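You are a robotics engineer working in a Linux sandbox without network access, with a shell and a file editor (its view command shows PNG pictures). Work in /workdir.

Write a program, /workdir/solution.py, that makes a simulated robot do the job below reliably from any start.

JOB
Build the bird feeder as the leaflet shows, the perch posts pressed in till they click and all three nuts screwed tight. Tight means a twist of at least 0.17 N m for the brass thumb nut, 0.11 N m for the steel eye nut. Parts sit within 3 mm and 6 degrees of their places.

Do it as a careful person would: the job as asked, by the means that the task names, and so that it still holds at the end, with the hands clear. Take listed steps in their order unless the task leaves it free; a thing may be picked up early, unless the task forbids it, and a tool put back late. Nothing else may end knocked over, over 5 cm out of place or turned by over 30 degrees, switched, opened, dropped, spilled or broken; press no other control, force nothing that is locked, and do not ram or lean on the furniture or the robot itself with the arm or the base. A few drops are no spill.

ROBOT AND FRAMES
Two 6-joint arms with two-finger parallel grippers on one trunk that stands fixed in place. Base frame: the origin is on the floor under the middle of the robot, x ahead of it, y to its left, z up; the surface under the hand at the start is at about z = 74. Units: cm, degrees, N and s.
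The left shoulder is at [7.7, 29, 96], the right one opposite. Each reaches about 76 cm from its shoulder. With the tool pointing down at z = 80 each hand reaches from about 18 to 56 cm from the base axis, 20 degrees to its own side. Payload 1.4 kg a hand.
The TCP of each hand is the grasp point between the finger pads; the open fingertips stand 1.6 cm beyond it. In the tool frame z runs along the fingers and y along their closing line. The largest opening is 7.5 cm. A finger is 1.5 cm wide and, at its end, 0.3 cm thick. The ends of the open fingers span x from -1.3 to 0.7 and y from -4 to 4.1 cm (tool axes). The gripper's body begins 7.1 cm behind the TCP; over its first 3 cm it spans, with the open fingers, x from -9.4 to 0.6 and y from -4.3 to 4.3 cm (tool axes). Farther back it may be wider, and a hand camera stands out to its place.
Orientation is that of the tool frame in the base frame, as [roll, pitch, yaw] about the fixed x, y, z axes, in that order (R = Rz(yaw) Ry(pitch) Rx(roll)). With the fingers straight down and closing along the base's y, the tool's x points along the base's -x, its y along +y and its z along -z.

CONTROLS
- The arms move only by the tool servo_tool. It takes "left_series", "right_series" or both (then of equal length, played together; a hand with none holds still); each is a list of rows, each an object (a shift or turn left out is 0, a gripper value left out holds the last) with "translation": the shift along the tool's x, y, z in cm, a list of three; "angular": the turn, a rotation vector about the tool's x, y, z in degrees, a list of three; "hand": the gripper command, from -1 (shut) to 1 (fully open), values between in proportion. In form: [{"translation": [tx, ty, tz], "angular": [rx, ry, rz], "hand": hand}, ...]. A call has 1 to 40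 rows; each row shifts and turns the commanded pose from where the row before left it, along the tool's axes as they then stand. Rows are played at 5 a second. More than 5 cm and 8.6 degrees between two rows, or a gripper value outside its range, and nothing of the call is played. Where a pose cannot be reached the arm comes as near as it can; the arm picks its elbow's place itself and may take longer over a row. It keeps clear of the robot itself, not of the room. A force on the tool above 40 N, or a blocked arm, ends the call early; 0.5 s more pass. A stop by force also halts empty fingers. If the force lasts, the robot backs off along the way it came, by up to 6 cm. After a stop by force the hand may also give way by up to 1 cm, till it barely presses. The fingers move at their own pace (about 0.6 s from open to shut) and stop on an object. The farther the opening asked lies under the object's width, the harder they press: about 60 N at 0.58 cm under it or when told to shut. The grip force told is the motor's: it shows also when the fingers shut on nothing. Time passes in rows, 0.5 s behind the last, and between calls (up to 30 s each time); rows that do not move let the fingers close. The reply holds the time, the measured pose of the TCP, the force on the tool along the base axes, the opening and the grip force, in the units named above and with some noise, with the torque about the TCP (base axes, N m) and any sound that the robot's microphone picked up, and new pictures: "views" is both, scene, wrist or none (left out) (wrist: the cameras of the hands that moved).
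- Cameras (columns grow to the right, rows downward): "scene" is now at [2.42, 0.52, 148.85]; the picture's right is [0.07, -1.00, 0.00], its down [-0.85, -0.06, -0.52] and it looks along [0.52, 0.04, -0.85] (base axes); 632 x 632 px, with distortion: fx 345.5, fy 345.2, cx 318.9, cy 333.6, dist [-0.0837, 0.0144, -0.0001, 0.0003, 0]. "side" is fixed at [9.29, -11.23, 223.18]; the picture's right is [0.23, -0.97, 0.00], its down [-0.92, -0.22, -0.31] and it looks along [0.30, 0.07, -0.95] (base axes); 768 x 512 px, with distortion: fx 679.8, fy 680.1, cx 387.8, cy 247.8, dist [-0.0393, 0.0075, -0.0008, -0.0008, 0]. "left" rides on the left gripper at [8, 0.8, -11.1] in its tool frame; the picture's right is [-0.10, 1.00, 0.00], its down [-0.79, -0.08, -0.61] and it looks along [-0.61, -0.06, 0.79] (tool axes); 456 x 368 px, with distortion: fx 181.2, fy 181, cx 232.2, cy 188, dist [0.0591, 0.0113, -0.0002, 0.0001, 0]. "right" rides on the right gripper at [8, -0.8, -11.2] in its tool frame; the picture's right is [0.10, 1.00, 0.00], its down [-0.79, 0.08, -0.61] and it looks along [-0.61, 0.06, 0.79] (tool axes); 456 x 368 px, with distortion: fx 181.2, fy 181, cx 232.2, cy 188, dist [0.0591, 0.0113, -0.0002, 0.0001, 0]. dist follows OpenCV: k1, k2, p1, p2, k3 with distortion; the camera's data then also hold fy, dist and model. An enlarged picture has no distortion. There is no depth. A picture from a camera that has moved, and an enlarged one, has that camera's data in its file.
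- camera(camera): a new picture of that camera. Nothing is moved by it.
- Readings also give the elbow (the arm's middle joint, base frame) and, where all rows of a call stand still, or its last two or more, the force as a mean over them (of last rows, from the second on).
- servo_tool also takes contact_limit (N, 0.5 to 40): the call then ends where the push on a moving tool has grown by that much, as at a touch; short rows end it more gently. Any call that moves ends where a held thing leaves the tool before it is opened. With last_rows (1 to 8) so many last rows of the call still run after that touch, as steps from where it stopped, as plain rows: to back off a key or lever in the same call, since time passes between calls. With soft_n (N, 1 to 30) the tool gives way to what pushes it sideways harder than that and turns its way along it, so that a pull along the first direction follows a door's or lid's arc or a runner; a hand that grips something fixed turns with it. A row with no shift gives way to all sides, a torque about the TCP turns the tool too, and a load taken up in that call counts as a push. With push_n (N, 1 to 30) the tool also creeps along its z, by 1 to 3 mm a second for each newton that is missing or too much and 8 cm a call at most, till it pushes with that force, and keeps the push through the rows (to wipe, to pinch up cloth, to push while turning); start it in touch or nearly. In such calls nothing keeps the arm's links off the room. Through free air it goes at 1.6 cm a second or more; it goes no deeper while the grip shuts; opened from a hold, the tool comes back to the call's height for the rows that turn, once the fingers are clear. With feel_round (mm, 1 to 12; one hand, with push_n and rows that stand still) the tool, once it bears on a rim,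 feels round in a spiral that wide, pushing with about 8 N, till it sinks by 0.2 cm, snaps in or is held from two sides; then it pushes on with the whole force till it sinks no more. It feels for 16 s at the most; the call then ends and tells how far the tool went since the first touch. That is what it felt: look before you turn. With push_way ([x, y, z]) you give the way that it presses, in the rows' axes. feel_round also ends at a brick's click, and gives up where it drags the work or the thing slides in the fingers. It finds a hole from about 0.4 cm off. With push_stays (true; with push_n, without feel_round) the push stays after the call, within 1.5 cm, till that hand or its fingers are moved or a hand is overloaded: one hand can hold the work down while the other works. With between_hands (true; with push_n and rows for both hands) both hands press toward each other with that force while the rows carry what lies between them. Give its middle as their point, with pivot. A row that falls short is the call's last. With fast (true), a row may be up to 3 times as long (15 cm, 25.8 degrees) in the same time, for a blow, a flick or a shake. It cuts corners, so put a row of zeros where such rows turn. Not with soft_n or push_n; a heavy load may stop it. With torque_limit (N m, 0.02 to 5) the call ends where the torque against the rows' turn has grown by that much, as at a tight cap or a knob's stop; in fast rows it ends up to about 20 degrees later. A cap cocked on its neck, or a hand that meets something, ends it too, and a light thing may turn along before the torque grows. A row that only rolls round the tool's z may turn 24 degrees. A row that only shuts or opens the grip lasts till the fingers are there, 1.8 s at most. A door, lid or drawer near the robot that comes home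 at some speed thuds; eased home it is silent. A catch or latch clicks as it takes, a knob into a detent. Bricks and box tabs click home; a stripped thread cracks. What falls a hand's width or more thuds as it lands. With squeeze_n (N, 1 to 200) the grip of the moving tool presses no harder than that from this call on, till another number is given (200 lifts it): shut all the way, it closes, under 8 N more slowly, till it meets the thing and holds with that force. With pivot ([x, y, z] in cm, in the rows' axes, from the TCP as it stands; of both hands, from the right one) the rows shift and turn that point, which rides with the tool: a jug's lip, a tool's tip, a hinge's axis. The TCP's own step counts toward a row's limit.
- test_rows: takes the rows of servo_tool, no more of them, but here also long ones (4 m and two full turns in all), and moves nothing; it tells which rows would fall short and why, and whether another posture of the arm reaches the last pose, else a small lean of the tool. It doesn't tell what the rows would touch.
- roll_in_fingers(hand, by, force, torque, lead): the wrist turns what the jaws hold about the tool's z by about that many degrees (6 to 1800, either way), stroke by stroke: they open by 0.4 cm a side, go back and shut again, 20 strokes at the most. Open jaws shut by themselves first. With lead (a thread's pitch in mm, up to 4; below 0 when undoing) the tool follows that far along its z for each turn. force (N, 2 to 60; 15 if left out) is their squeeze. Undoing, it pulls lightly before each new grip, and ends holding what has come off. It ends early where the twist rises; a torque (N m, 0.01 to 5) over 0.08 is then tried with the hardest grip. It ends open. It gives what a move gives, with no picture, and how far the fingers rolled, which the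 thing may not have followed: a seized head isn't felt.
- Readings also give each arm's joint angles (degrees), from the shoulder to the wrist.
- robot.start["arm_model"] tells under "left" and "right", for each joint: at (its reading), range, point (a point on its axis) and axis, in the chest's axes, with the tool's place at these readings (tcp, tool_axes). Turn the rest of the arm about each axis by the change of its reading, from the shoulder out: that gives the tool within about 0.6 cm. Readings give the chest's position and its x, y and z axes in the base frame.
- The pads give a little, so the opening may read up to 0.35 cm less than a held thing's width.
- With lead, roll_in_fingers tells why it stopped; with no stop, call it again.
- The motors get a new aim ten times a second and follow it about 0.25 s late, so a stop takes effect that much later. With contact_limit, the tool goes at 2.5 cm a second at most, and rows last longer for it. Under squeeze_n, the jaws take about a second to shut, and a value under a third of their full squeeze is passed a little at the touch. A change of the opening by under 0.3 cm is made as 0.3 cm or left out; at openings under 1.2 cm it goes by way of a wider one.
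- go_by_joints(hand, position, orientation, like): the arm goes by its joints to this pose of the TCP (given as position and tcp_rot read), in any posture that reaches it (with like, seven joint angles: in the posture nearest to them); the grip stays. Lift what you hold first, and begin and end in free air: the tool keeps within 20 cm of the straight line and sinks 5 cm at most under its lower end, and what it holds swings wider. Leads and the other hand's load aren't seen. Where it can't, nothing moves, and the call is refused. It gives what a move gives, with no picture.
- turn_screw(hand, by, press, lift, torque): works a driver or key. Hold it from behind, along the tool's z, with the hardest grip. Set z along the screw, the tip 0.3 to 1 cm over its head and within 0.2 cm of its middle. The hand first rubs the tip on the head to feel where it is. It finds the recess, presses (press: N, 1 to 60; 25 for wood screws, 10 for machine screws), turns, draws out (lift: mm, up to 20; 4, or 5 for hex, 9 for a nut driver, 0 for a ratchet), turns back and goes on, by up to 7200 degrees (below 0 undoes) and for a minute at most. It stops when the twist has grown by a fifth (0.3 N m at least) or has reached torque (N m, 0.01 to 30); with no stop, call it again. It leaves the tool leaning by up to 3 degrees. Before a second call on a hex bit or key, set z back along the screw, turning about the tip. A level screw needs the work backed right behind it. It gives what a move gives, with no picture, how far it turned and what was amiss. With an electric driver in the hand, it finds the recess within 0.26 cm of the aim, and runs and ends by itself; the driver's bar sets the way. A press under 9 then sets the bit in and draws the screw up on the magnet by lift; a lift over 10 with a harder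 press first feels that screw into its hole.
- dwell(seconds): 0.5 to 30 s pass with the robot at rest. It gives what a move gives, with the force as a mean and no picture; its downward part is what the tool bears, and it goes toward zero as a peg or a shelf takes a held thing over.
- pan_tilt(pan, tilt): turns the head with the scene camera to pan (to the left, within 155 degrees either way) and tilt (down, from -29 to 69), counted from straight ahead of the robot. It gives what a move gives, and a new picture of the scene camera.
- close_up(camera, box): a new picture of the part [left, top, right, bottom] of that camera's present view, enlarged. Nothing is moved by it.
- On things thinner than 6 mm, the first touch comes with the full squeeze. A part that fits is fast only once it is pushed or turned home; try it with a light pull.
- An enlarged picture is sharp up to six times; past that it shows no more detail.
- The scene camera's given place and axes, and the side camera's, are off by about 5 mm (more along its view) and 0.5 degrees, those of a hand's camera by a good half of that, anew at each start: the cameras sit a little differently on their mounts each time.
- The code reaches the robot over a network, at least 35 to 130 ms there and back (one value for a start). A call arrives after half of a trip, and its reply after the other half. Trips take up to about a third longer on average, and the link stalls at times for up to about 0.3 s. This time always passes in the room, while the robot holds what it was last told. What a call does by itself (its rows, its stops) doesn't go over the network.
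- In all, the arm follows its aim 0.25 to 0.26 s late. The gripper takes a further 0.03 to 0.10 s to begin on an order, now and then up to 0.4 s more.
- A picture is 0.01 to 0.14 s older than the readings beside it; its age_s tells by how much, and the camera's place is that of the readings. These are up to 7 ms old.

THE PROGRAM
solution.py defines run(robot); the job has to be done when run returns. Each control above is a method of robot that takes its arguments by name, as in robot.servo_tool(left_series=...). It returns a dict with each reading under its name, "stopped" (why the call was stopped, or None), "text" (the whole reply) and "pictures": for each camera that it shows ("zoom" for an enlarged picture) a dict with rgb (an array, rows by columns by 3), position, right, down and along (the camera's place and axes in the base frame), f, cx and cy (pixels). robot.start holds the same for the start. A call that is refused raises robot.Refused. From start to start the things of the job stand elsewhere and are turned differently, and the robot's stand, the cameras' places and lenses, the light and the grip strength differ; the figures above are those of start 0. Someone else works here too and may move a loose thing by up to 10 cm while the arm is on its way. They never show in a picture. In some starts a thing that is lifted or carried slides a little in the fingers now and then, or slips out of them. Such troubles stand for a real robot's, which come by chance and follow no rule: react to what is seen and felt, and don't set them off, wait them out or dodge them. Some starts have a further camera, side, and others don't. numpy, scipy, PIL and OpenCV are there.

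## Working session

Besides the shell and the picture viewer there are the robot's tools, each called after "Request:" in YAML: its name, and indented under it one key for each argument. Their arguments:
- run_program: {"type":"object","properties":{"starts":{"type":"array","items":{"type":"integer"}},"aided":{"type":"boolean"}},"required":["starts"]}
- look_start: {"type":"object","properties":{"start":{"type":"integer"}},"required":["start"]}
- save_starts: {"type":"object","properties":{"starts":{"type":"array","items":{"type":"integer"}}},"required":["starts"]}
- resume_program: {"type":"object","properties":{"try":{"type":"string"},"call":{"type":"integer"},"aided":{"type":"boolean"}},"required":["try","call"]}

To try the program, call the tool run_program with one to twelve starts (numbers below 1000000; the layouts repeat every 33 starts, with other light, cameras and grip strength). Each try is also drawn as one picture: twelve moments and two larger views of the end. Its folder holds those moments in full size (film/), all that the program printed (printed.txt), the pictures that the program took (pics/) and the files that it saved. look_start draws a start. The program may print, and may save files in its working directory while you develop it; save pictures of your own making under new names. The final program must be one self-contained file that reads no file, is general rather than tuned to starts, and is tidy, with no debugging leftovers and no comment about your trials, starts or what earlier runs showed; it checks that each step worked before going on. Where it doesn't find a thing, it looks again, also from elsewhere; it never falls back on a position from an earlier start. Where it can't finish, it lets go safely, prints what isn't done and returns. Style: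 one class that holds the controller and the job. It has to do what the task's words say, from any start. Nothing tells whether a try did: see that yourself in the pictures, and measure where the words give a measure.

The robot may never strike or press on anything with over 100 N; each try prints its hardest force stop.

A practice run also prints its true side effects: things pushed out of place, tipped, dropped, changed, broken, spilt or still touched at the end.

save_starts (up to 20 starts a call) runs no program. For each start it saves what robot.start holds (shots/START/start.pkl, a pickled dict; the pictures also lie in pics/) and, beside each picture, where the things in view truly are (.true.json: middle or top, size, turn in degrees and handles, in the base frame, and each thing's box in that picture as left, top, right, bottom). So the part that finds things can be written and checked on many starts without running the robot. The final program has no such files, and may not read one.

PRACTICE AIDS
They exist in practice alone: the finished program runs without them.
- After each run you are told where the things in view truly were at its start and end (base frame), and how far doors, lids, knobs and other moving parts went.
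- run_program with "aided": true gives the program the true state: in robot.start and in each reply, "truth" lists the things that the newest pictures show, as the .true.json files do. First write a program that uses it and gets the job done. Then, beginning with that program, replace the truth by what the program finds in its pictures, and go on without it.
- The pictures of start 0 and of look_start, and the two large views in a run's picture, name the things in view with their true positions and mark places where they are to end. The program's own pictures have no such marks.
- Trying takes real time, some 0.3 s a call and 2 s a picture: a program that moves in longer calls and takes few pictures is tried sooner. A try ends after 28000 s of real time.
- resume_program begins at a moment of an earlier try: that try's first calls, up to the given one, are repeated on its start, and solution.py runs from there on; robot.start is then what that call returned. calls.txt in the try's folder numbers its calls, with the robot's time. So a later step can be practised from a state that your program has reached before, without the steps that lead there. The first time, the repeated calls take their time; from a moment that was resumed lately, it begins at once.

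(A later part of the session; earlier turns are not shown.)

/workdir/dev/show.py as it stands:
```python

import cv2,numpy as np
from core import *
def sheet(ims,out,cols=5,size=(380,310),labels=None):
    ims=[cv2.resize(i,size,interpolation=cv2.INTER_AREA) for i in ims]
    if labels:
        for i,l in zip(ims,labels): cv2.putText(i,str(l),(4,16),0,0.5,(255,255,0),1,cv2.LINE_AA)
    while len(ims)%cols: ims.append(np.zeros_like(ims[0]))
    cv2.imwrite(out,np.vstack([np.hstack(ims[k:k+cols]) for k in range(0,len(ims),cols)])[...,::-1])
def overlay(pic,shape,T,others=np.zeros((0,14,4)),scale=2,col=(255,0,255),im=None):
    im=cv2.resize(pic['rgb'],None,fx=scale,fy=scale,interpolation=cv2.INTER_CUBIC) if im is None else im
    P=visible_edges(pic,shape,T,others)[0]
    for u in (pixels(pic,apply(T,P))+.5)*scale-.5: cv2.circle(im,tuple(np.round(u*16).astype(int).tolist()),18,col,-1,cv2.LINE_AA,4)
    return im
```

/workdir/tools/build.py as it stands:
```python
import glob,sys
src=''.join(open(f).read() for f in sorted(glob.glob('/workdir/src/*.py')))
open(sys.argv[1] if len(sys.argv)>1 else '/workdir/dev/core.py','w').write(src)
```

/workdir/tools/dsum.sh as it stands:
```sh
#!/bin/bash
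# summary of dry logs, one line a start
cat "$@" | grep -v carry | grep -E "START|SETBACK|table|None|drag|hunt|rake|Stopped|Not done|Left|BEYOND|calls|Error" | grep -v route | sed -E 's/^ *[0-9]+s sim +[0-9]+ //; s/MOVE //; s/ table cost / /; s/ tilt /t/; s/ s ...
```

```bash
cd /workdir && wc -l src/*.py && ls tools
```

```text
   192 src/00_head.py
   275 src/10_shapes.py
   161 src/15_gripper.py
   163 src/20_fit.py
   103 src/25_find.py
   104 src/27_grips.py
   327 src/30_class.py
   237 src/35_search.py
    90 src/37_watch.py
   101 src/40_plan.py
   287 src/45_choose.py
   228 src/50_move.py
   315 src/55_fit_in.py
   209 src/60_room.py
   147 src/70_job.py
  2939 total
build.py
dry.sh
dsum.sh
ed.py
last.sh
m2.py
mk.py
mont.py
pics.py
seg.sh
stat.py
```

```bash
cd /workdir && cat src/60_room.py src/70_job.py
```

```text
    # ------------------------------------------------------------ making room

    def loose_parts(self, sort=None):
        return [n for n in self.things if kind(n) in PLACES and n not in self.seat and sort in (None, kind(n))]

    def lanes(self, name, ways):
        """For some ways to drag the floor or the rack: what lies in each lane, and what it costs to clear it."""
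        outline = self.footprint(name, self.pose(name))[:, 0]
        blockers, costs = [[] for _ in ways], np.zeros(len(ways))
        for other in [n for n in self.things if self.parent[n] is None and n != name]:
            footprint = self.footprint(other, self.pose(other))[:, 0]
            needed = min(1.2, gaps_between(outline, footprint)[0] - 0.15)
            for k in np.flatnonzero(gaps_between(outline, footprint, ways[:, :2]) < needed):
                blockers[k].append(other)
                costs[k] += dict(holder=3.5, roof=4, end=4, rail=3.5, bar=3, floor=np.inf, rack=np.inf, leaflet=np.inf).get(kind(other), 2)
        for k, way in enumerate(ways):
            if min(cv2.pointPolygonTest(self.table, (float(x), float(y)), True) for x, y in outline + way[:2]) < -3.5:
                costs[k] = np.inf
        return blockers, costs

    def handle(self, name, way):
        """The best hold to drag the floor or the rack by: on itself, or on a part that stands in it."""
        best, middle = None, self.pose(name)[:3, 3]
        for part in [n for n in self.group(name) if kind(n) in (name, 'pan', 'end', 'pane')]:
            bottom = middle[2] + (HOLLOW[name] if part == name else self.shape(name)['size'][2])
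            G, widths, costs = grasps(part, [ground_under(self.pose(part), bottom)])
            lever = np.abs(np.cross((self.pose(part) @ G)[:, :3, 3] - middle, unit(way))[:, 2])
            move = self.best_hold(part, (G, widths, costs + 0.2 * lever), self.obstacles([name] * (part == name)), True, way)
            if move and (not best or move['cost'] < best['cost']):
                best = move
        return best

    def drag(self, name, way, blockers=()):
        """Slides the floor or the rack over the table, once the things in its lane are out of the way."""
        goal, outline = self.pose(name)[:3, 3] + way, self.footprint(name, self.pose(name))
        lane = cv2.convexHull(np.vstack([outline, outline + np.float32(way[:2])]))
        for other in blockers:
            self.set_aside(other, [lane])
        move = self.handle(name, way)
        self.note('drag', name, way, move and (move['name'], move['hand'], move['cost']))
        if not move:
            raise Trouble(f'there is no hold on the {name}')
        hand = move['hand']
        self.close_on(move)
        for _ in range(12):
            left, before = (goal - self.pose(name)[:3, 3]) * [1, 1, 0], self.pose(hand)[:3, 3]
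            if np.linalg.norm(left) < 0.8:
                break
            stopped = self.slide(hand, left * min(1, 4 / np.linalg.norm(left)), 0.8)
            self.value[name] = shift(*(self.pose(hand)[:3, 3] - before) * [1, 1, 0]) @ self.value[name]
            self.loosen(name, 0.3 * self.slack(name))
            self.follow(name)
            self.note('dragged', self.pose(name)[:3, 3], heading(self.pose(name)[:2, 0]), self.reply[hand + '_force'])
            self.insist(stopped)
            if np.linalg.norm((goal - self.pose(name)[:3, 3])[:2]) > np.linalg.norm(left) - 0.3:
                break
        self.glide(hand, self.pose(hand))
        self.grip(hand, max(move['opening'], 1.25))
        self.lift(hand)
        self.follow(name)

    def set_aside(self, name, lanes=()):
        """Moves a loose thing to a free spot on the table, off some lanes."""
        hand = self.parent[name] if self.parent[name] in SIDE else None
        if name == 'holder':
            self.home.setdefault(name, self.pose(name))
        for rest in rests(name)[1::-1] if kind(name) == 'post' else self.ways_to_rest(name):
            goal = self.table_goal(name, rest, lanes=lanes)
            target = hand and self.destination(hand, goal)
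            if target is not None:
                return self.put_down(hand, target)
            move = not hand and self.move_to(name, goal)
            if move:
                return self.carry_out(move)
        raise Trouble(f'there is no place to put {name}')

    def ease(self, stand, ways, trouble, rate):
        """Drags the floor or the rack along the way that lessens trouble() most, if one is worth its
        length (at some rate) and the clearing of its lane.  True if it did."""
        self.follow(stand)
        T, (blockers, costs) = self.value[stand], self.lanes(stand, ways)
        costs += 1.5 + rate * np.linalg.norm(ways, axis=1) + self.setbacks * self.rng.random(len(ways))
        least, best = trouble(), None
        for k in np.argsort(costs):
            if costs[k] < least - 5 * rate:
                self.value[stand] = shift(*ways[k]) @ T
                cost = costs[k] + trouble()
                self.value[stand] = T
                if cost < least - 2 * rate and self.handle(stand, ways[k]):
                    least, best = cost, k
        if best is not None:
            self.home.update({stand: T} if stand == 'rack' and stand not in self.home else {})
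            self.drag(stand, ways[best], blockers[best])
        return best is not None

    def centre_floor(self):
        """Slides the floor to where both hands reach all of it."""
        def awkward():
            x, y = self.pose('floor')[:2, 3]
            return 0.9 * max(x - 41, 0) + 0.25 * max(abs(y) - 4, 0)

        self.ease('floor', box(range(0, -30, -1), range(-13, 14, 2), (0,)), awkward, 0.03)

    def bring_floor_in_reach(self, name):
        """Slides the floor if the hands can hardly put a part into it where it stands."""
        def trouble():
            return 2 * min(20, *self.placing_costs(name).values())

        if trouble() > 11:
            self.ease('floor', box((0, 3, -3, -6, -9, -13, -17, -21), (0, 4, -4, 8, -8), (0,))[1:], trouble, 0.2)

    def best_rake(self, name):
        """The best way to slide a part toward the middle of the table under the shut fingertips, or None."""
        T, shape, best = self.pose(name), self.shape(name), None
        middle = apply(T, (0, 0, 2.69) if name == 'eye' else shape['middle'])
        ways = 6 * turn(2, heading((38 - middle[0], -0.4 * middle[1])) + np.array([0, 25, -25, 50, -50]))[:, :3, 0]
        way = ways[np.argmin(self.lanes(name, ways)[1])]
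        spot = middle - 0.3 * shape['size'].min() * unit(way)
        for hand, s in SIDE.items():
            facing = shift(*spot) @ turn(2, heading(spot - [6, 30 * s, 0]) + np.arange(0, 360, 15))
            tools = facing[:, None, None] @ turn(1, np.arange(180, 105, -7))[:, None] @ turn(2, np.arange(0, 360, 15)) @ shift(0.1, 0, -1.5)
            tools = shift(0, 0, shape['size'].min() + 1) @ tools[joint_room(self.angles_for(hand, tools)) > 3]
            for _ in range(7 * bool(len(tools))):
                tools[:, 2, 3] -= gripper_gaps(hand, tools, 0, self.solids_at(name, T))[0] - 0.15
            stages = [self.stances(hand, move @ tools[:, None], 0.0, self.obstacles(skip), (0,))
                      for move, skip in ((np.eye(4), ()), (shift(0, 0, 3), ()), (shift(*way / 2), [name]), (shift(*way), [name]))]
            found = self.cheapest(self.setbacks * self.rng.random(len(tools)), stages, best['cost'] if best else np.inf)
            if found:
                best = dict(hand=hand, cost=found[0], reach=inv(T) @ tools[found[1]], way=way)
        return best

    def rake(self, name, move):
        """Presses the shut fingertips on a part that cannot be taken where it lies, and slides it over the table."""
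        hand, planned = move['hand'], self.pose(name)

        def tool(height):
            return shift(0, 0, height) @ self.pose(name) @ move['reach']

        self.note('rake', name, hand, move['cost'], move['way'], 180 - tilt(tool(0)))
        self.park(OTHER[hand])
        self.travel(hand, tool(3), 0)
        self.look_around(hand)
        self.make_sure(hand, name, planned)
        self.insist(self.glide(hand, tool(0.6)))
        self.inspect(hand, name)
        self.home_in(hand, lambda: tool(0.6), 0.2, 3)
        depth = min(0.65, gripper_gaps(hand, tool(0)[None], 0, [])[0][0] - 0.15)
        self.insist(self.slide(hand, (tool(-depth)[2, 3] - self.pose(hand)[2, 3]) * UP, 0.2))
        self.note('pressed', depth, self.pose(hand)[:3, 3] - tool(0)[:3, 3], self.reply[hand + '_force'])
        stopped = self.slide(hand, move['way'], 0.4)
        self.note('raked', stopped, self.reply[hand + '_force'])
        self.value[name] = shift(*move['way']) @ self.value[name]
        self.loosen(name, self.slack(name))
        self.lift(hand, 3)
        self.take_stock()

    def make_way(self, name):
        """Brings a part within reach: shifts a loose thing beside it, or the rack, or the part itself."""
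        def trouble():
            move = self.move_to(name, self.fitting_goal(name), DEAD_END) if kind(name) == 'pane' else self.can_take(name)
            return move['cost'] if move else np.inf

        def trouble_to_rake():
            return (self.best_rake(name) or dict(cost=np.inf))['cost']

        outline, lies_free = self.footprint(name, self.pose(name)), self.parent[name] is None and kind(name) != 'pane'
        for other in [n for n in self.loose_parts() + ['holder'] if n in self.things and n != name and self.parent[n] is None]:
            if gaps_between(outline[:, 0], self.footprint(other, self.pose(other))[:, 0])[0] < 10 and kind(name) != 'pane' \
                    and not self.can_take(name) and self.can_take(name, [other]) and self.can_take(other):
                return self.set_aside(other, [cv2.convexHull(np.vstack([outline + np.float32(p) for p in circle(6, corners=8)]))])
        ways = box((0, -1.5, -3, -5, -7.5, -10, -13, -16, -19), (0, 3, -3, 6, -6, 10, -10), (0,))[1:]
        near_rack = 'rack' in self.things and gaps_between(outline[:, 0], self.footprint('rack', self.pose('rack'))[:, 0])[0] < 16
        if near_rack and self.ease('rack', ways, trouble, 0.25):
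            return None
        move = lies_free and self.best_rake(name)
        if move:
            return self.rake(name, move)
        if not (lies_free and near_rack and self.ease('rack', ways, trouble_to_rake, 0.25)):
            raise Trouble(f'{name} is out of reach')

    def fetch_from_behind(self):
        """Brings forward the parts that the feeder would bar the hands from, once it stands tall."""
        tall = [solid for sort in ('end', 'roof') for T in PLACES[sort].poses for solid in self.solids_at(sort, self.pose('floor') @ T)]
        gone = self.loose_parts('end') + self.loose_parts('pane')
        for name in [n for n in self.loose_parts() if n not in gone]:
            later = self.can_take(name, gone, tall)
            if not later or later['cost'] > 3:
                now = self.can_take(name)
                if now and (not later or later['cost'] > now['cost'] + 2):
                    self.set_aside(name)

    def put_back(self):
        """Returns the rack and the holder to where they stood."""
        for name in sorted(self.home, reverse=True):
            way = (self.home[name] - self.pose(name))[:3, 3] * [1, 1, 0]
            if np.linalg.norm(way) < 3.7 and apart(self.home[name], self.nearest_alike(name, self.pose(name), self.home[name]))[1] < 15:
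                continue
            if name == 'rack':
                ways = np.array([way - short * unit(way) for short in (0, 1.5, 3)])
                k = next((k for k in range(3) if self.handle(name, ways[k])), 0)
                self.drag(name, ways[k], self.lanes(name, ways)[0][k] and ['holder'])
            else:
                spots = [shift(x, y) @ self.home[name] @ T for x in (0, -1, -2) for y in (0, 1.5, -1.5) for T in alike(name)]
                room = self.room_map([name], blind=False)
                move = self.move_to(name, self.resting_goal(spots, [apart(T, self.home[name])[0] - 3 * min(self.room_at(room, name, T), 1) for T in spots]))
                if not move:
                    raise Trouble('the holder cannot be put back')
                self.carry_out(move)

    # ------------------------------------------------------------ the job

    def begin(self):
        """Parks the arms and finds the things from the head."""
        self.insist(self.play({h: self.joint_way(h, [PARK]) for h in SIDE}))
        self.lens['scene'] = self.call('pan_tilt', pan=0, tilt=58)['pictures']['scene']
        self.enter('scene', camera_pose(self.lens['scene']), spread((0.5, 0.5, 0.9), 0.5))
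        for _ in range(3):
            picture = self.survey()
            self.learn_table(picture)
            self.search(picture, THINGS)
            self.note('survey', picture)
            if 'floor' in self.things:
                return self.learn_extent(picture)
        raise Trouble('the floor is not to be seen')

    def learn_hands(self):
        """Lets each hand look at the table, which tells the errors of its readings."""
        for hand, s in SIDE.items():
            self.travel(hand, shift(30, 22 * s, 96) @ turn(2, -25 * s) @ turn(1, 165), 7.5)
            self.look_around(hand)
            self.learn_fingers(hand)
            self.look_around(hand)
            self.park(hand)

    def install(self, sort):
        """Takes one more part of a kind into the feeder, if need be by way of the table."""
        for name in filter(None, map(self.held, SIDE)):
            if self.destination(self.carrier(name), self.fitting_goal(name)) is None and tilt(self.pose(name)) > 45 and sort != 'post':
                self.hand_over(self.carrier(name))
            return self.deliver(name, self.fitting_goal(name))
        if not self.loose_parts(sort):
            self.hunt([n for n in THINGS if kind(n) == sort and n not in self.seat])
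        names = sorted(self.loose_parts(sort), key=lambda n: (self.parent[n] != 'floor', self.pose(n)[0, 3] * (-1 if sort == 'pane' else 1)))
        self.bring_floor_in_reach(names[0])
        for _ in range(7):
            move = next(filter(None, map(self.plan, names[:1] if sort == 'pane' else names)), None)
            self.note('move', move)
            if not move:
                self.make_way(names[0])
                if names[0] not in self.things:
                    break
                continue
            self.carry_out(move)
            if move['goal']['fits']:
                return
            names = [move['name']]
        raise Trouble(f'{names[0]} cannot be brought to its place')

    def fasten(self, name):
        if name in self.seat:
            (self.press_post if kind(name) == 'post' else self.tighten)(name)

    def get_clear(self, hand):
        """After a setback: frees a hand from what it touches, and keeps in it only what is safely held."""
        name = self.held(hand)
        if name and self.has_slipped(hand):
            self.forget(name)
        elif name and kind(name) in NUTS and min(self.offsets(name, T)[0] + self.offsets(name, T)[1][0] for T in self.free_places(name)) < 0.8:
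            self.let_go(hand, 'floor')
        if not self.held(hand) and self.reply[hand + '_finger_force'] > 5:
            self.grip(hand, min(self.width[hand] + 1.2, 7.5))
        if np.abs(self.angles[hand] - PARK).max() > 3:
            with contextlib.suppress(Trouble):
                self.lift_out(hand)

    def recover(self, keep):
        """Puts things in order after a setback.  A part that is held is put down, unless `keep` is its kind."""
        for hand in SIDE:
            self.get_clear(hand)
        self.take_stock()
        for name in filter(None, map(self.held, SIDE)):
            if kind(name) != keep:
                self.set_aside(name)

    def persist(self, task, *arguments, tries=8):
        """Does a task; after each setback it recovers and tries again."""
        for self.setbacks in range(tries):
            try:
                if self.setbacks:
                    again = task == self.install and (self.setbacks % 2 or arguments == ('pane',))
                    self.recover(arguments[0] if again else None)
                task(*arguments)
                self.note('snap', task.__name__, arguments)
                return
            except (Trouble, ArithmeticError, LookupError, ValueError, cv2.error) as trouble:
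                self.note('setback', trouble)
                last = trouble
        raise Trouble(last)

    def attempt(self, task, *arguments):
        """Does a task that the feeder can do without; if it fails, only puts things in order."""
        try:
            self.persist(task, *arguments, tries=4)
        except Trouble as trouble:
            print('Left undone:', trouble)
            self.persist(self.recover, None)

    def assemble(self):
        """Goes through the leaflet's steps, leaving out what is done."""
        for sort in PLACES:
            if self.free_places(sort) and sort in ('post', 'end'):
                self.attempt(self.centre_floor if sort == 'post' else self.fetch_from_behind)
            for _ in range(2 * len(PLACES[sort].poses)):
                for name in [n for n in self.seat if kind(n) == sort and sort in FASTENED and n not in self.fast]:
                    self.persist(self.fasten, name)
                if self.free_places(sort):
                    self.persist(self.install, sort)
            if sort == 'thumb' and 'eye' not in self.fast:    # the second nut may have eased the first
                self.persist(self.fasten, next(n for n in self.seat if kind(n) == sort))

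    def undone(self):
        """What is still missing of the job, in words."""
        missing = [f'{len(self.free_places(sort))} x {sort} not fitted' for sort in PLACES if self.free_places(sort)]
        return missing + [f'{n} not fastened' for n in self.seat if kind(n) in FASTENED and n not in self.fast]

    def wind_up(self):
        """Sets down what is held and takes both hands away, as far as that can be done."""
        for hand in SIDE:
            with contextlib.suppress(Trouble):
                self.get_clear(hand)
                if self.held(hand):
                    self.set_aside(self.held(hand))
            with contextlib.suppress(Trouble):
                self.park(hand)

    def build(self):
        try:
            self.begin()
            self.persist(self.learn_hands)
            for _ in range(2):
                if self.undone():
                    self.assemble()
                    self.persist(self.take_stock)
        except Trouble as trouble:
            print('Stopped:', trouble)
        self.wind_up()
        if self.home:
            with contextlib.suppress(Trouble):
                self.attempt(self.put_back)
            self.wind_up()
        print('Not done: ' + '; '.join(self.undone()) if self.undone() else 'The bird feeder is built.')


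def run(robot):
    FeederBuilder(robot).build()
```

```bash
cd /workdir && cat tools/dry.sh tools/mk.py && cat src/55_fit_in.py
```

```text
#!/bin/bash
# dry.sh starts... : two processes
export OMP_NUM_THREADS=1 OPENBLAS_NUM_THREADS=1
cd /workdir; python3 tools/build.py
printf "%s\n" "$@" | xargs -P ${P:-2} -I{} sh -c "python3 tmp/dry2.py v $R {} > tmp/dry/{}.txt 2>&1"
for s in "$@"; do cat tmp/dry/$s.txt; done | tools/dsum.sh
#!/usr/bin/env python3
"""mk.py RUN CALL 'body' -> writes a dev solution.py"""
import sys,subprocess,textwrap
snap='' if sys.argv[1]=='-' else ",'/workdir/runs/%s/snap%04d.pkl'"%(sys.argv[1],int(sys.argv[2]))
open('/workdir/solution.py','w').write('''import sys; sys.path.insert(0,'/workdir/dev')
from rig import *
def run(robot):
    b=boot(robot%s)
    def do(*names):
        for n in names:
            while n not in b.seat:
                m=b.plan(n); print(say(m)); b.carry_out(m); b.snap(n)
    try:
%s
    except Exception: print(traceback.format_exc())
'''%(snap,textwrap.indent(sys.argv[3],' '*8)))
subprocess.run(['python3','/workdir/tools/build.py'],cwd='/workdir')

    # ------------------------------------------------------------ fitting parts in

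    def mates(self, name, place):
        """For each foot of a part at its place, the fitted part that it meets there."""
        others = [n for n in self.seat if kind(n) == MATES.get(kind(name))]
        return [min(others, key=lambda n: np.linalg.norm(self.seat[n][:2, 3] - foot[:2]))
                for foot in apply(place, PLACES[kind(name)].feet) if others]

    def followed(self, name, place):
        """A place on the floor, shifted and turned as the parts that it meets sit within their play."""
        mouths = apply(place, PLACES[kind(name)].feet + PLACES[kind(name)].rises[0] * UP)
        off = np.array([apply(self.value[n] @ inv(self.seat[n]), p) - p for n, p in zip(self.mates(name, place), mouths)])
        if not len(off):
            return place
        arm = mouths - mouths.mean(0)
        yaw = np.cross(arm, off)[:, 2].sum() / ((arm ** 2).sum() + 1)
        return shift(*np.clip(off.mean(0), -0.25, 0.25)) @ place @ turn(2, yaw / DEG)

    def over(self, name, place, height=0.0):
        """The tool pose that holds a part some way above a place on the floor."""
        return self.pose('floor') @ shift(0, 0, height) @ self.followed(name, place) @ inv(self.value[name])

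    def offsets(self, name, place):
        """How far the feet of a part are from where they belong: sideways, and each one's height."""
        feet = PLACES[kind(name)].feet
        off = apply(inv(self.pose('floor')) @ self.pose(name), feet) - apply(self.followed(name, place), feet)
        self.note('offsets', off.ravel())
        return np.linalg.norm(off[:, :2], axis=1).max(), off[:, 2]

    def sight(self, camera, name, place):
        """Takes close looks at a part over its place, and at what it meets there."""
        T, feet = self.pose(name), PLACES[kind(name)].feet
        others = ['floor'] + sorted(set(self.mates(name, place))) + ['bar'] * (kind(name) == 'thumb')
        seen = [self.inspect(camera, name, others, 2.5)]
        for foot in apply(T, feet) if camera in SIDE and np.ptp(feet[:, 0]) > 13 else []:
            ray = apply(inv(self.pose(self.eye(camera))), foot)
            if np.abs(ray[:2]).max() < 0.9 * ray[2]:
                picture = self.zoom(camera, [foot], 3.0)
                seen.append([self.refit(picture, n) for n in others + [name]][-1])
        return any(seen) or seen[0]

    def watch(self, hand, name, place):
        """Follows the floor and a part at its place; a long part is also looked at from the head."""
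        self.follow('floor')
        long = np.ptp(PLACES[kind(name)].feet[:, 0]) > 13
        seen = [self.sight(camera, name, place) for camera in ['scene'] * int(long) + [hand]]
        return any(seen) or seen[-1]

    def bring_over(self, hand, place, clear):
        """Carries a part to `clear` above the height at which it first meets its place."""
        name = self.held(hand)
        rise = PLACES[kind(name)].rises[0]
        self.park(OTHER[hand])
        self.follow('floor')
        self.hover(hand, self.over(name, place), rise + np.array([4, 2.5, 1.5]))
        self.follow('floor')
        self.look_around(hand)
        self.inspect(hand, name, sorted(set(self.mates(name, place))), 4)
        self.insist(self.glide(hand, self.over(name, place, rise + clear + 0.2), 1.5))
        self.sight('scene', name, place)
        self.sight(hand, name, place)

    def probe(self, hand, place, rise, stir, twist=0.0):
        """Lowers a part a little past the height `rise` above its place, stirring it as widely as given (cm,
        degrees).  True if it felt no rim."""
        name, depth = self.held(hand), min(rise - 0.13, 0.8)

        def sunk():
            return rise - self.offsets(name, place)[1].mean()

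        level, axis = shift(0, 0, sunk()) @ self.command[hand], self.value[name]
        shares = np.linspace(0, 1, 20 if stir or twist else 4)
        phases = self.rng.uniform(0, 7) + np.arange(len(shares)) * 60 * DEG
        way = [shift(stir * r * np.cos(a), stir * r * np.sin(a), z) @ level @ axis @ turn(2, twist * r * np.sin(a)) @ inv(axis)
               for r, a, z in zip(0.25 + 0.75 * shares, phases, -0.5 * shares)]
        self.insist(self.play({hand: [shift(0, 0, 0.1) @ level] + way + [shift(0, 0, -0.6) @ level]}))
        for _ in range(3):
            if self.reply[hand + '_force'][2] > 3.5 or sunk() > depth - 0.08:
                break
            self.insist(self.slide(hand, (sunk() - depth - 0.05) * UP, 0.15))
        self.note('probed', round(sunk(), 2), self.reply[hand + '_force'], self.reply[hand + '_ft_torque'])
        return sunk() - 0.025 * max(self.reply[hand + '_force'][2], 0) > depth - 0.18

    def lead_in(self, hand, place, rise, clear, on_rod):
        """Lowers a part into the mouth of a hole or groove, or onto a rod, `rise` above its place.  While
        it bears on the rim, it is lifted and tried again, each time a little farther aside; a part that
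        already rides on a rod is turned about it instead."""
        name = self.held(hand)
        reach = max(np.abs(PLACES[kind(name)].feet).max(), 4)
        inward = -0.06 * np.sign(place[1, 3]) * (kind(name) == 'pane')    # the groove's inner lip slopes into it
        for attempt in range(9):
            x, y, yaw = self.rng.normal(0, 0.028 * attempt * (attempt > 1), 3)
            if on_rod:
                T = self.pose(name)
                yaw = heading((inv(T) @ self.pose('floor') @ place)[:2, 0]) + 10 * yaw
                self.insist(self.glide(hand, shift(0, 0, rise + clear - self.offsets(name, place)[1].mean()) @ T @ turn(2, yaw) @ inv(self.value[name])))
                felt_in = self.probe(hand, place, rise, 0, 3 * (attempt > 0))
            else:
                aim = shift(x, y + inward, 0) @ place @ turn(2, 0.5 * yaw / reach / DEG)
                self.home_in(hand, lambda: self.over(name, aim, rise + clear), 0.13, 3)
                felt_in = self.probe(hand, place, rise, 0.3 * (attempt % 3 < 2))
            if felt_in:
                self.watch(hand, name, place)
                aside, heights = self.offsets(name, place)
                if heights.max() < rise - 0.25 and np.ptp(heights) < 0.7 and aside < 0.7:
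                    return
            self.insist(self.slide(hand, (rise + clear + 0.1 - self.offsets(name, place)[1].min()) * UP, 0.45))
            self.watch(hand, name, place)
        raise Trouble(f'{name} does not go in')

    def lower(self, hand, place, height):
        """Takes a part that has been led in down to some height above its place; where it sticks, it is
        eased off and set square."""
        name, sticks = self.held(hand), 0
        for most in [1.5] + [4] * 12:
            left = self.offsets(name, place)[1].mean() - height
            if left < 0.25:
                return
            stopped = self.slide(hand, -min(left, most) * self.pose('floor')[:3, 2], 0.5, contact_limit=7)
            self.note('lowered', stopped, self.reply[hand + '_force'])
            if self.offsets(name, place)[1].mean() - height < 0.25 + 0.2 * bool(stopped) and left < 1.5:
                return
            if stopped:
                self.insist(self.slide(hand, 0.4 * UP, 0.4))
                self.watch(hand, name, place)
                self.insist(self.nudge(hand, self.over(name, place, self.offsets(name, place)[1].mean()), 0.3))
            else:
                self.follow('floor')
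                self.inspect('scene' if kind(name) == 'pane' else hand, name, ['floor'], 2.5)
            aside, heights = self.offsets(name, place)
            sticks += bool(stopped)
            if sticks > 4 or np.ptp(heights) > 1 or aside > 0.7:
                break
        raise Trouble(f'{name} jams')

    def fit_in(self, hand, target):
        """Puts the part that a hand holds into the feeder, at a pose in the room, and checks its seat."""
        name, clicks = self.held(hand), self.clicks
        place, rises = inv(self.pose('floor')) @ target, PLACES[kind(name)].rises
        seat = self.nearest_alike(name, min(self.free_places(name), key=lambda T: apart(T, place)[0]), place)
        if kind(name) in NUTS:
            return self.start_nut(hand, seat)
        clear = 0.65 if kind(name) == 'pane' else 0.3
        self.bring_over(hand, place, clear)
        for rise, below in zip(rises, rises[1:] + [-0.3]):
            self.lead_in(hand, place, rise, clear, rise < rises[0])
            self.lower(hand, place, below + 0.4)
        self.let_go(hand, 'floor')
        self.lift(hand)
        self.check_seat(hand, name, seat)
        self.seated(name, seat, spread((0.06, 0.06, 0.04), 0.3))
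        if kind(name) == 'post' and self.clicks > clicks:
            self.fast.add(name)

    def check_seat(self, hand, name, seat):
        """Makes sure that a part that was let go has sunk into its place."""
        def there():
            aside, heights = self.offsets(name, seat)
            return aside < 0.45 and heights.max() < 0.45 and tilt(inv(seat) @ self.value[name]) < 9

        seen = [self.watch(hand, name, seat)]
        self.note('left at', seen, there())
        if seen[0] and there():
            return
        self.park(hand)
        self.loosen(name, spread((0.1, 0.1, 0.2), 1.5))
        seen.append(self.sight('scene', name, seat))
        self.note('left at', seen, there())
        if there() and (True in seen or False not in seen):
            return
        picture, left = self.zoom('scene', apply(self.pose(name), self.shape(name)['corners']), 2.5), self.value[name]
        as_left = self.fit(picture, name)['score']
        self.enter(name, self.followed(name, seat), spread(0.05, 0.3), 'floor')
        as_seated = self.fit(picture, name)
        self.note('as seated', as_left, as_seated['score'], as_seated['moved'])
        if as_seated['score'] > max(as_left - 0.04, 0.58) and as_seated['moved'] < 0.25:
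            return
        self.enter(name, left, spread(0.15, 1.5), 'floor')
        if True not in seen:
            self.forget(name)
        raise Trouble(f'{name} does not sit in its place')

    # ------------------------------------------------------------ posts and nuts

    def press_post(self, name):
        """Takes a post from above and presses it down till it clicks."""
        G = (shift(0, 0, 3.1) @ turn(2, np.arange(0, 360, 15))[:, None] @ turn(1, 180 + np.arange(-30, 31, 5))).reshape(-1, 4, 4)
        move = self.best_hold(name, (G, np.full(len(G), 1.59), 3 * (1 + G[:, 2, 2])), self.obstacles([name]))
        if not move:
            raise Trouble(f'{name} is out of reach')
        hand, clicks = move['hand'], self.clicks
        self.close_on(move)
        start = self.command[hand]
        for _ in range(16):
            stopped = self.slide(hand, -0.35 * UP, 0.18)
            self.note('press', self.reading[hand][:3, 3], self.reply[hand + '_force'], self.clicks - clicks)
            if self.clicks > clicks or stopped or self.reply[hand + '_force'][2] > 34:
                break
        self.play({hand: straight(self.command[hand], start, 0.7)})
        self.grip(hand, 3.0)
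        self.lift(hand)
        if self.clicks > clicks:
            self.fast.add(name)
        elif self.setbacks < 2:
            raise Trouble(f'{name} does not click')

    def stroke(self, hand, name, place, G):
        """The widest stroke that a hand can make about a nut's place at the grasp G: gives the place turned
        to the middle of the stroke, and half its span."""
        tools = self.pose('floor') @ shift(0, 0, 0.3) @ place @ turn(2, np.arange(0, 360, 5)) @ G
        fingers, body = self.clearances(hand, tools, WRENCH[kind(name)][0], self.obstacles([name]))
        runs = run_lengths((joint_room(self.angles_for(hand, tools)) > 4) & (fingers > 0.03) & (body > 0.5))
        runs *= joint_room(self.angles_for(hand, shift(0, 0, 3.3) @ tools)) > 2    # it comes and leaves at the start
        half = 2.5 * (runs.max() - 1)
        return place @ turn(2, 5 * runs.argmax() - half), half

    def swing(self, hand, name, place, G, angle, heights, pace, **options):
        """Takes the tool round a nut's place to an angle, and from one height to another, in rows of `pace`
        degrees.  Gives whether a twist stopped it, and how far it turned clockwise."""
        axis = self.pose('floor') @ self.followed(name, place)

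        def now():
            return heading((inv(axis) @ self.pose(hand) @ inv(G))[:2, 0])

        start = now()
        count = 2 + int(abs(angle - start) / pace)
        way = [self.commanded(hand, axis @ shift(0, 0, z) @ turn(2, a) @ G)
               for a, z in zip(np.linspace(start, angle, count)[1:], np.linspace(*heights, count)[1:])]
        stopped = self.play({hand: way}, fast=pace > 5, **options)
        self.note('swung', stopped, round(start), round(now()), self.reply[hand + '_force'], self.reply[hand + '_ft_torque'], self.width[hand])
        if stopped and 'torque' not in stopped:
            raise Trouble(stopped)
        return bool(stopped), start - now()

    def start_nut(self, hand, seat):
        """Sets the nut that a hand holds on its thread and gives it a first stroke."""
        name = self.held(hand)
        rise = PLACES[kind(name)].rises[0]
        place, half = self.stroke(hand, name, seat, inv(self.value[name]))
        if half < 45:
            raise Trouble(f'there is no room to turn {name}')
        self.bring_over(hand, place @ turn(2, half), 0.2)
        for attempt in range(7):
            aim = shift(*self.rng.normal(0, 0.025 * attempt, 2)) @ place @ turn(2, half)
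            self.home_in(hand, lambda: self.over(name, aim, rise + 0.2), 0.07)
            self.sight(hand, name, place)
            self.home_in(hand, lambda: self.over(name, aim, rise + 0.15), 0.08, 2)
            self.insist(self.slide(hand, (rise - 0.5 - self.offsets(name, place)[1][0]) * UP, 0.15))
            self.watch(hand, name, place)
            if self.offsets(name, place)[0] < 0.25:
                self.swing(hand, name, place, inv(self.value[name]), -half, (rise - 0.4, rise - 0.45), 8, torque_limit=0.15)
                self.watch(hand, name, place)
                aside, (height,) = self.offsets(name, place)
                if aside < 0.25 and height < rise - 0.1:
                    break
                self.swing(hand, name, place, inv(self.value[name]), half, (height, rise + 0.2), 8)
            self.insist(self.slide(hand, (rise + 0.3 - self.offsets(name, place)[1][0]) * UP, 0.3))
        else:
            raise Trouble(f'{name} does not find its thread')
        G = inv(self.value[name])
        seat = shift(*seat[:3, 3]) @ turn(2, heading((inv(self.pose('floor')) @ self.pose(name))[:2, 0]))
        self.seat[name] = seat
        self.enter(name, shift(0, 0, height) @ self.followed(name, seat), spread((0.04, 0.04, 0.1), (0.4, 0.4, 4)), 'floor')
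        self.grip(hand, WRENCH[kind(name)][0])
        self.swing(hand, name, place, G, half, (height, height + 0.5), 22)
        self.lift(hand)

    def tighten(self, name):
        """Turns a nut down its thread with quick strokes till it bears, and then slowly till it is tight."""
        opening, pinch, twist = WRENCH[kind(name)]
        leans = {lean: shift(0, 0, pinch) @ turn(1, 180 + lean) @ shift(0.1, 0, -1) for lean in (0, 10, -10, 20, -20)}
        hand, lean, place, half = max(((h, lean, *self.stroke(h, name, self.seat[name], G)) for h in SIDE for lean, G in leans.items()),
                                      key=lambda option: option[3] - 0.8 * abs(option[1]))
        self.note('stroke', hand, lean, half)
        if half < 55:
            raise Trouble(f'there is no room to turn {name}')
        G, bears = leans[lean], name in self.fast

        def height():
            return self.offsets(name, place)[1][0]

        def start():
            """The fingers take the eye square: by the faces of its ring, or by its rim."""
            return half - (half - heading((inv(place) @ self.value[name])[:2, 0])) % 90 * (name == 'eye')

        def tool():
            return self.pose('floor') @ self.followed(name, place) @ shift(0, 0, height()) @ turn(2, half) @ G

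        self.park(OTHER[hand])
        self.hover(hand, tool(), (5, 4, 3), opening)
        self.look_around(hand)
        self.watch(hand, name, place)
        self.insist(self.glide(hand, tool(), 1.0))
        self.swing(hand, name, place, G, start(), (height(), height()), 22)
        for _ in range(int(2400 / half)):
            if self.watch(hand, name, place) is False and not self.inspect('scene', name):
                raise Trouble(f'{name} is not on its thread')
            z, stops = height() - 0.12 * (height() > 0.55), 0
            self.grip(hand, 0, 50 if bears else 15)
            if bears:
                turned, end = 0, max(start() - 60, -half)
                while bears and stops < 3:
                    bears, more = self.swing(hand, name, place, G, end, (z, z), 3, torque_limit=twist)
                    turned, stops = turned + more, stops + bears * (1 + (more < 2.5))
            else:
                bears, turned = self.swing(hand, name, place, G, -half, (z, z - PITCH * half / 180), 22, torque_limit=0.15)
            self.value[name] = self.value[name] @ shift(0, 0, -PITCH * turned / 360) @ turn(2, -turned)
            self.loosen(name, spread((0.02, 0.02, 0.05), (0.3, 0.3, 4)))
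            self.grip(hand, opening)
            self.swing(hand, name, place, G, half if stops >= 3 else start(), (height(), height()), 22)
            if stops >= 3:
                self.fast.add(name)
                return self.lift(hand)
        raise Trouble(f'{name} does not get tight')
```

```bash
cd /workdir && cat dev/rig.py | head -120; tools/mk.py - 0 "b.build()"; cat solution.py; cp dev/core.py tmp/core_033.py
```

```text
"""dev wrapper: logging, pictures, snapshots for resume"""
from core import *
import core,sys,pickle,time,os,traceback,glob
from show import overlay
np.set_printoptions(suppress=True,linewidth=200,precision=2)
class Proxy:
    def __init__(s,robot,n=0): s.r=robot; s.n=n; s.start=robot.start; s.Refused=robot.Refused; s.t=robot.start['t']; s.log=open('moves.txt','w',buffering=1); s.w={}; s.w0=time.time()
    def __getattr__(s,k):
        def f(**a):
            w=time.time(); out=getattr(s.r,k)(**a); w=time.time()-w; s.w[k]=s.w.get(k,0)+w; s.n+=1; s.t=out.get('t',s.t)
            if k not in('close_up','test_rows'):
                hs=[h for h in SIDE if h+'_series' in a or a.get('hand')==h]
                s.log.write('%d %.1f (%.1f) %s %s rows%s %s\n'%(s.n,s.t,w,k,{x:v for x,v in a.items() if 'series' not in x},[len(a.get(h+'_series',[])) for h in hs],' '.join('%s p%s F%s M%s w%s f%s'%(h[0],out[h+'_position'],out[h+'_force'],out[h+'_ft_torque'],out[h+'_width'],out[h+'_finger_force']) for h in hs))+''.join('    '+l+'\n' for l in said(out)))
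            return out
        return f
def said(r): return [l for l in r['text'].split('\n') if l and not l.startswith(('left_','right_','chest','head','t:')) and 'joints allow' not in l and 'stops so far' not in l]
class Dev(FeederBuilder):
    k=0; keep=True; most=12; tries=4
    def note(s,*w):
        if w[0]=='fit':
            _,n,p,f=w; s.k+=1
            print('   [%d] %s %s s%.2f n%d part%.2f moved%.2f odd%.0f'%(s.k,p['camera'],n,f['score'],f['count'],f['part'],f['moved'],f.get('odd',0)))
            if s.keep:
                im=p.get('im'); p['im']=overlay(p,s.shape(n),f['pose'],s.screens(p,n),1.5,(255,0,255) if f['score']>0.38 else (255,0,0),im); p.setdefault('k',s.k)
                cv2.imwrite('f%04d.jpg'%p['k'],p['im'][...,::-1])
                if n in s.things and (s.parent[n] in SIDE or s.keep=='all'): pickle.dump(dict(pic={k:p[k] for k in('rgb','f','cx','cy','camera')},view=s.pose(s.eye(p['camera'])),poses={m:s.pose(m) for m in s.things+list(SIDE)},width=dict(s.width),name=n),open('f%04d.pkl'%p['k'],'wb'))
        elif w[0]=='around':
            _,p,sh,f,ap=w; s.k+=1; print('   [%d] %s ALL s%.2f n%d part0.00 moved%.2f odd%.0f'%(s.k,p['camera'],f['score'],f['count'],ap[0],f.get('odd',0)))
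            if s.keep: p['im']=overlay(p,sh,f['pose'],NOTHING,1.5,(0,255,255)); p.setdefault('k',s.k); cv2.imwrite('f%04d.jpg'%p['k'],p['im'][...,::-1])
        elif w[0]=='route':
            if w[1]: print('#%d %.0fs carry'%(s.robot.n,s.robot.t),w[1],'RRT' if not w[2] else 'zmax %.0f'%s.tools_at(s.carrier(w[1]),np.array(w[2]))[:,2,3].max())
        elif w[0]=='snap': s.snap(w[1:])
        elif w[0]=='move': print('#%d %.0fs'%(s.robot.n,s.robot.t),say(w[1]))
        elif w[0]=='setback': print('#%d %.0fs SETBACK'%(s.robot.n,s.robot.t),w[1],[(f.name,f.lineno) for f in traceback.extract_tb(w[1].__traceback__)[1:]] if isinstance(w[1],Trouble) else traceback.format_exc()); s.bad=getattr(s,'bad',0)+1; s.snap('setback'); assert s.bad<s.most and s.setbacks<s.tries,'enough'
        elif w[0]=='offsets':
            if str(w[1])!=getattr(s,'lastoff',''): print('      off',w[1])
            s.lastoff=str(w[1])
        elif w[0]=='hunted':
            M=w[1]; im=M['rgb'].copy(); view=inv(s.pose(s.eye(M['camera'])))
            for n in s.things: overlay(M,s.shape(n),view@s.pose(n),s.screens(M,n),1,im=im)
            cv2.imwrite('hunt%d.jpg'%s.robot.n,im[...,::-1]); print('hunted; missing',[n for n in THINGS if n not in s.things])
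        elif w[0]=='survey':
            M=w[1]; im=M['rgb'].copy(); view=inv(s.pose('scene'))
            for n in s.things: overlay(M,s.shape(n),view@s.pose(n),s.screens(M,n),1,im=im)
            cv2.imwrite('survey%d.jpg'%s.robot.n,cv2.resize(im[im.shape[0]//4:im.shape[0]*4//5],None,fx=.6,fy=.6,interpolation=cv2.INTER_AREA)[...,::-1]); print('missing',[n for n in THINGS if n not in s.things])
        else: print('#%d %.0fs'%(s.robot.n,s.robot.t),*[said({'text':x}) if isinstance(x,str) and '\n' in x else x for x in w])
    def snap(s,tag=''):
        d={k:v for k,v in s.__dict__.items() if k!='robot'}
        d['lens']={c:{k:v for k,v in p.items() if k in('rgb','f','cx','cy','dist')} for c,p in s.lens.items()}; d['reply']={k:v for k,v in s.reply.items() if k!='pictures'}
        pickle.dump(d,open('snap%04d.pkl'%s.robot.n,'wb')); print('SNAP',s.robot.n,tag,'t=%.0f wall %.0f cpu %.0f'%(s.robot.t,time.time()-s.robot.w0,time.process_time()),{k:int(v) for k,v in s.robot.w.items()})
def boot(robot,snap=None):
    sys.stdout=open('out.txt','w',buffering=1)
    if snap is None: return Dev(Proxy(robot))
    b=Dev.__new__(Dev); b.__dict__.update(pickle.load(open(snap,'rb'))); b.robot=Proxy(robot,int(snap[-8:-4])); b.__dict__.setdefault('adrift',set()); b.__dict__.setdefault('mirages',[]); return b
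def say(m): return None if m is None else 'MOVE %s %s RELAY cost %.1f w%.1f slant %.0f grasp %s'%(m['name'],m['hand'],m['cost'],m['width'],apart(m['grasp'],m['reach'])[1],m['grasp'][:3,2:].T.ravel()) if m.get('relayed') else 'MOVE %s %s %s cost %.1f w%.1f tilt %.0f slant %.0f to %s grasp at %s'%(m['name'],m['hand'],'fit' if m['goal']['fits'] else 'table',m['cost'],m['width'],180-tilt(m['target']@m['grasp']),apart(m['grasp'],m['reach'])[1],m['target'][:3,3],m['grasp'][:3,3])
import sys; sys.path.insert(0,'/workdir/dev')
from rig import *
def run(robot):
    b=boot(robot)
    def do(*names):
        for n in names:
            while n not in b.seat:
                m=b.plan(n); print(say(m)); b.carry_out(m); b.snap(n)
    try:
        b.build()
    except Exception: print(traceback.format_exc())
```

```bash
cd /workdir && (P=1 W=600 nohup tools/dry.sh 7 8 9 17 18 19 0 3 4 11 14 15 > tmp/dry_bg.txt 2>&1 &) ; sleep 3
```

```text
(no output)
```

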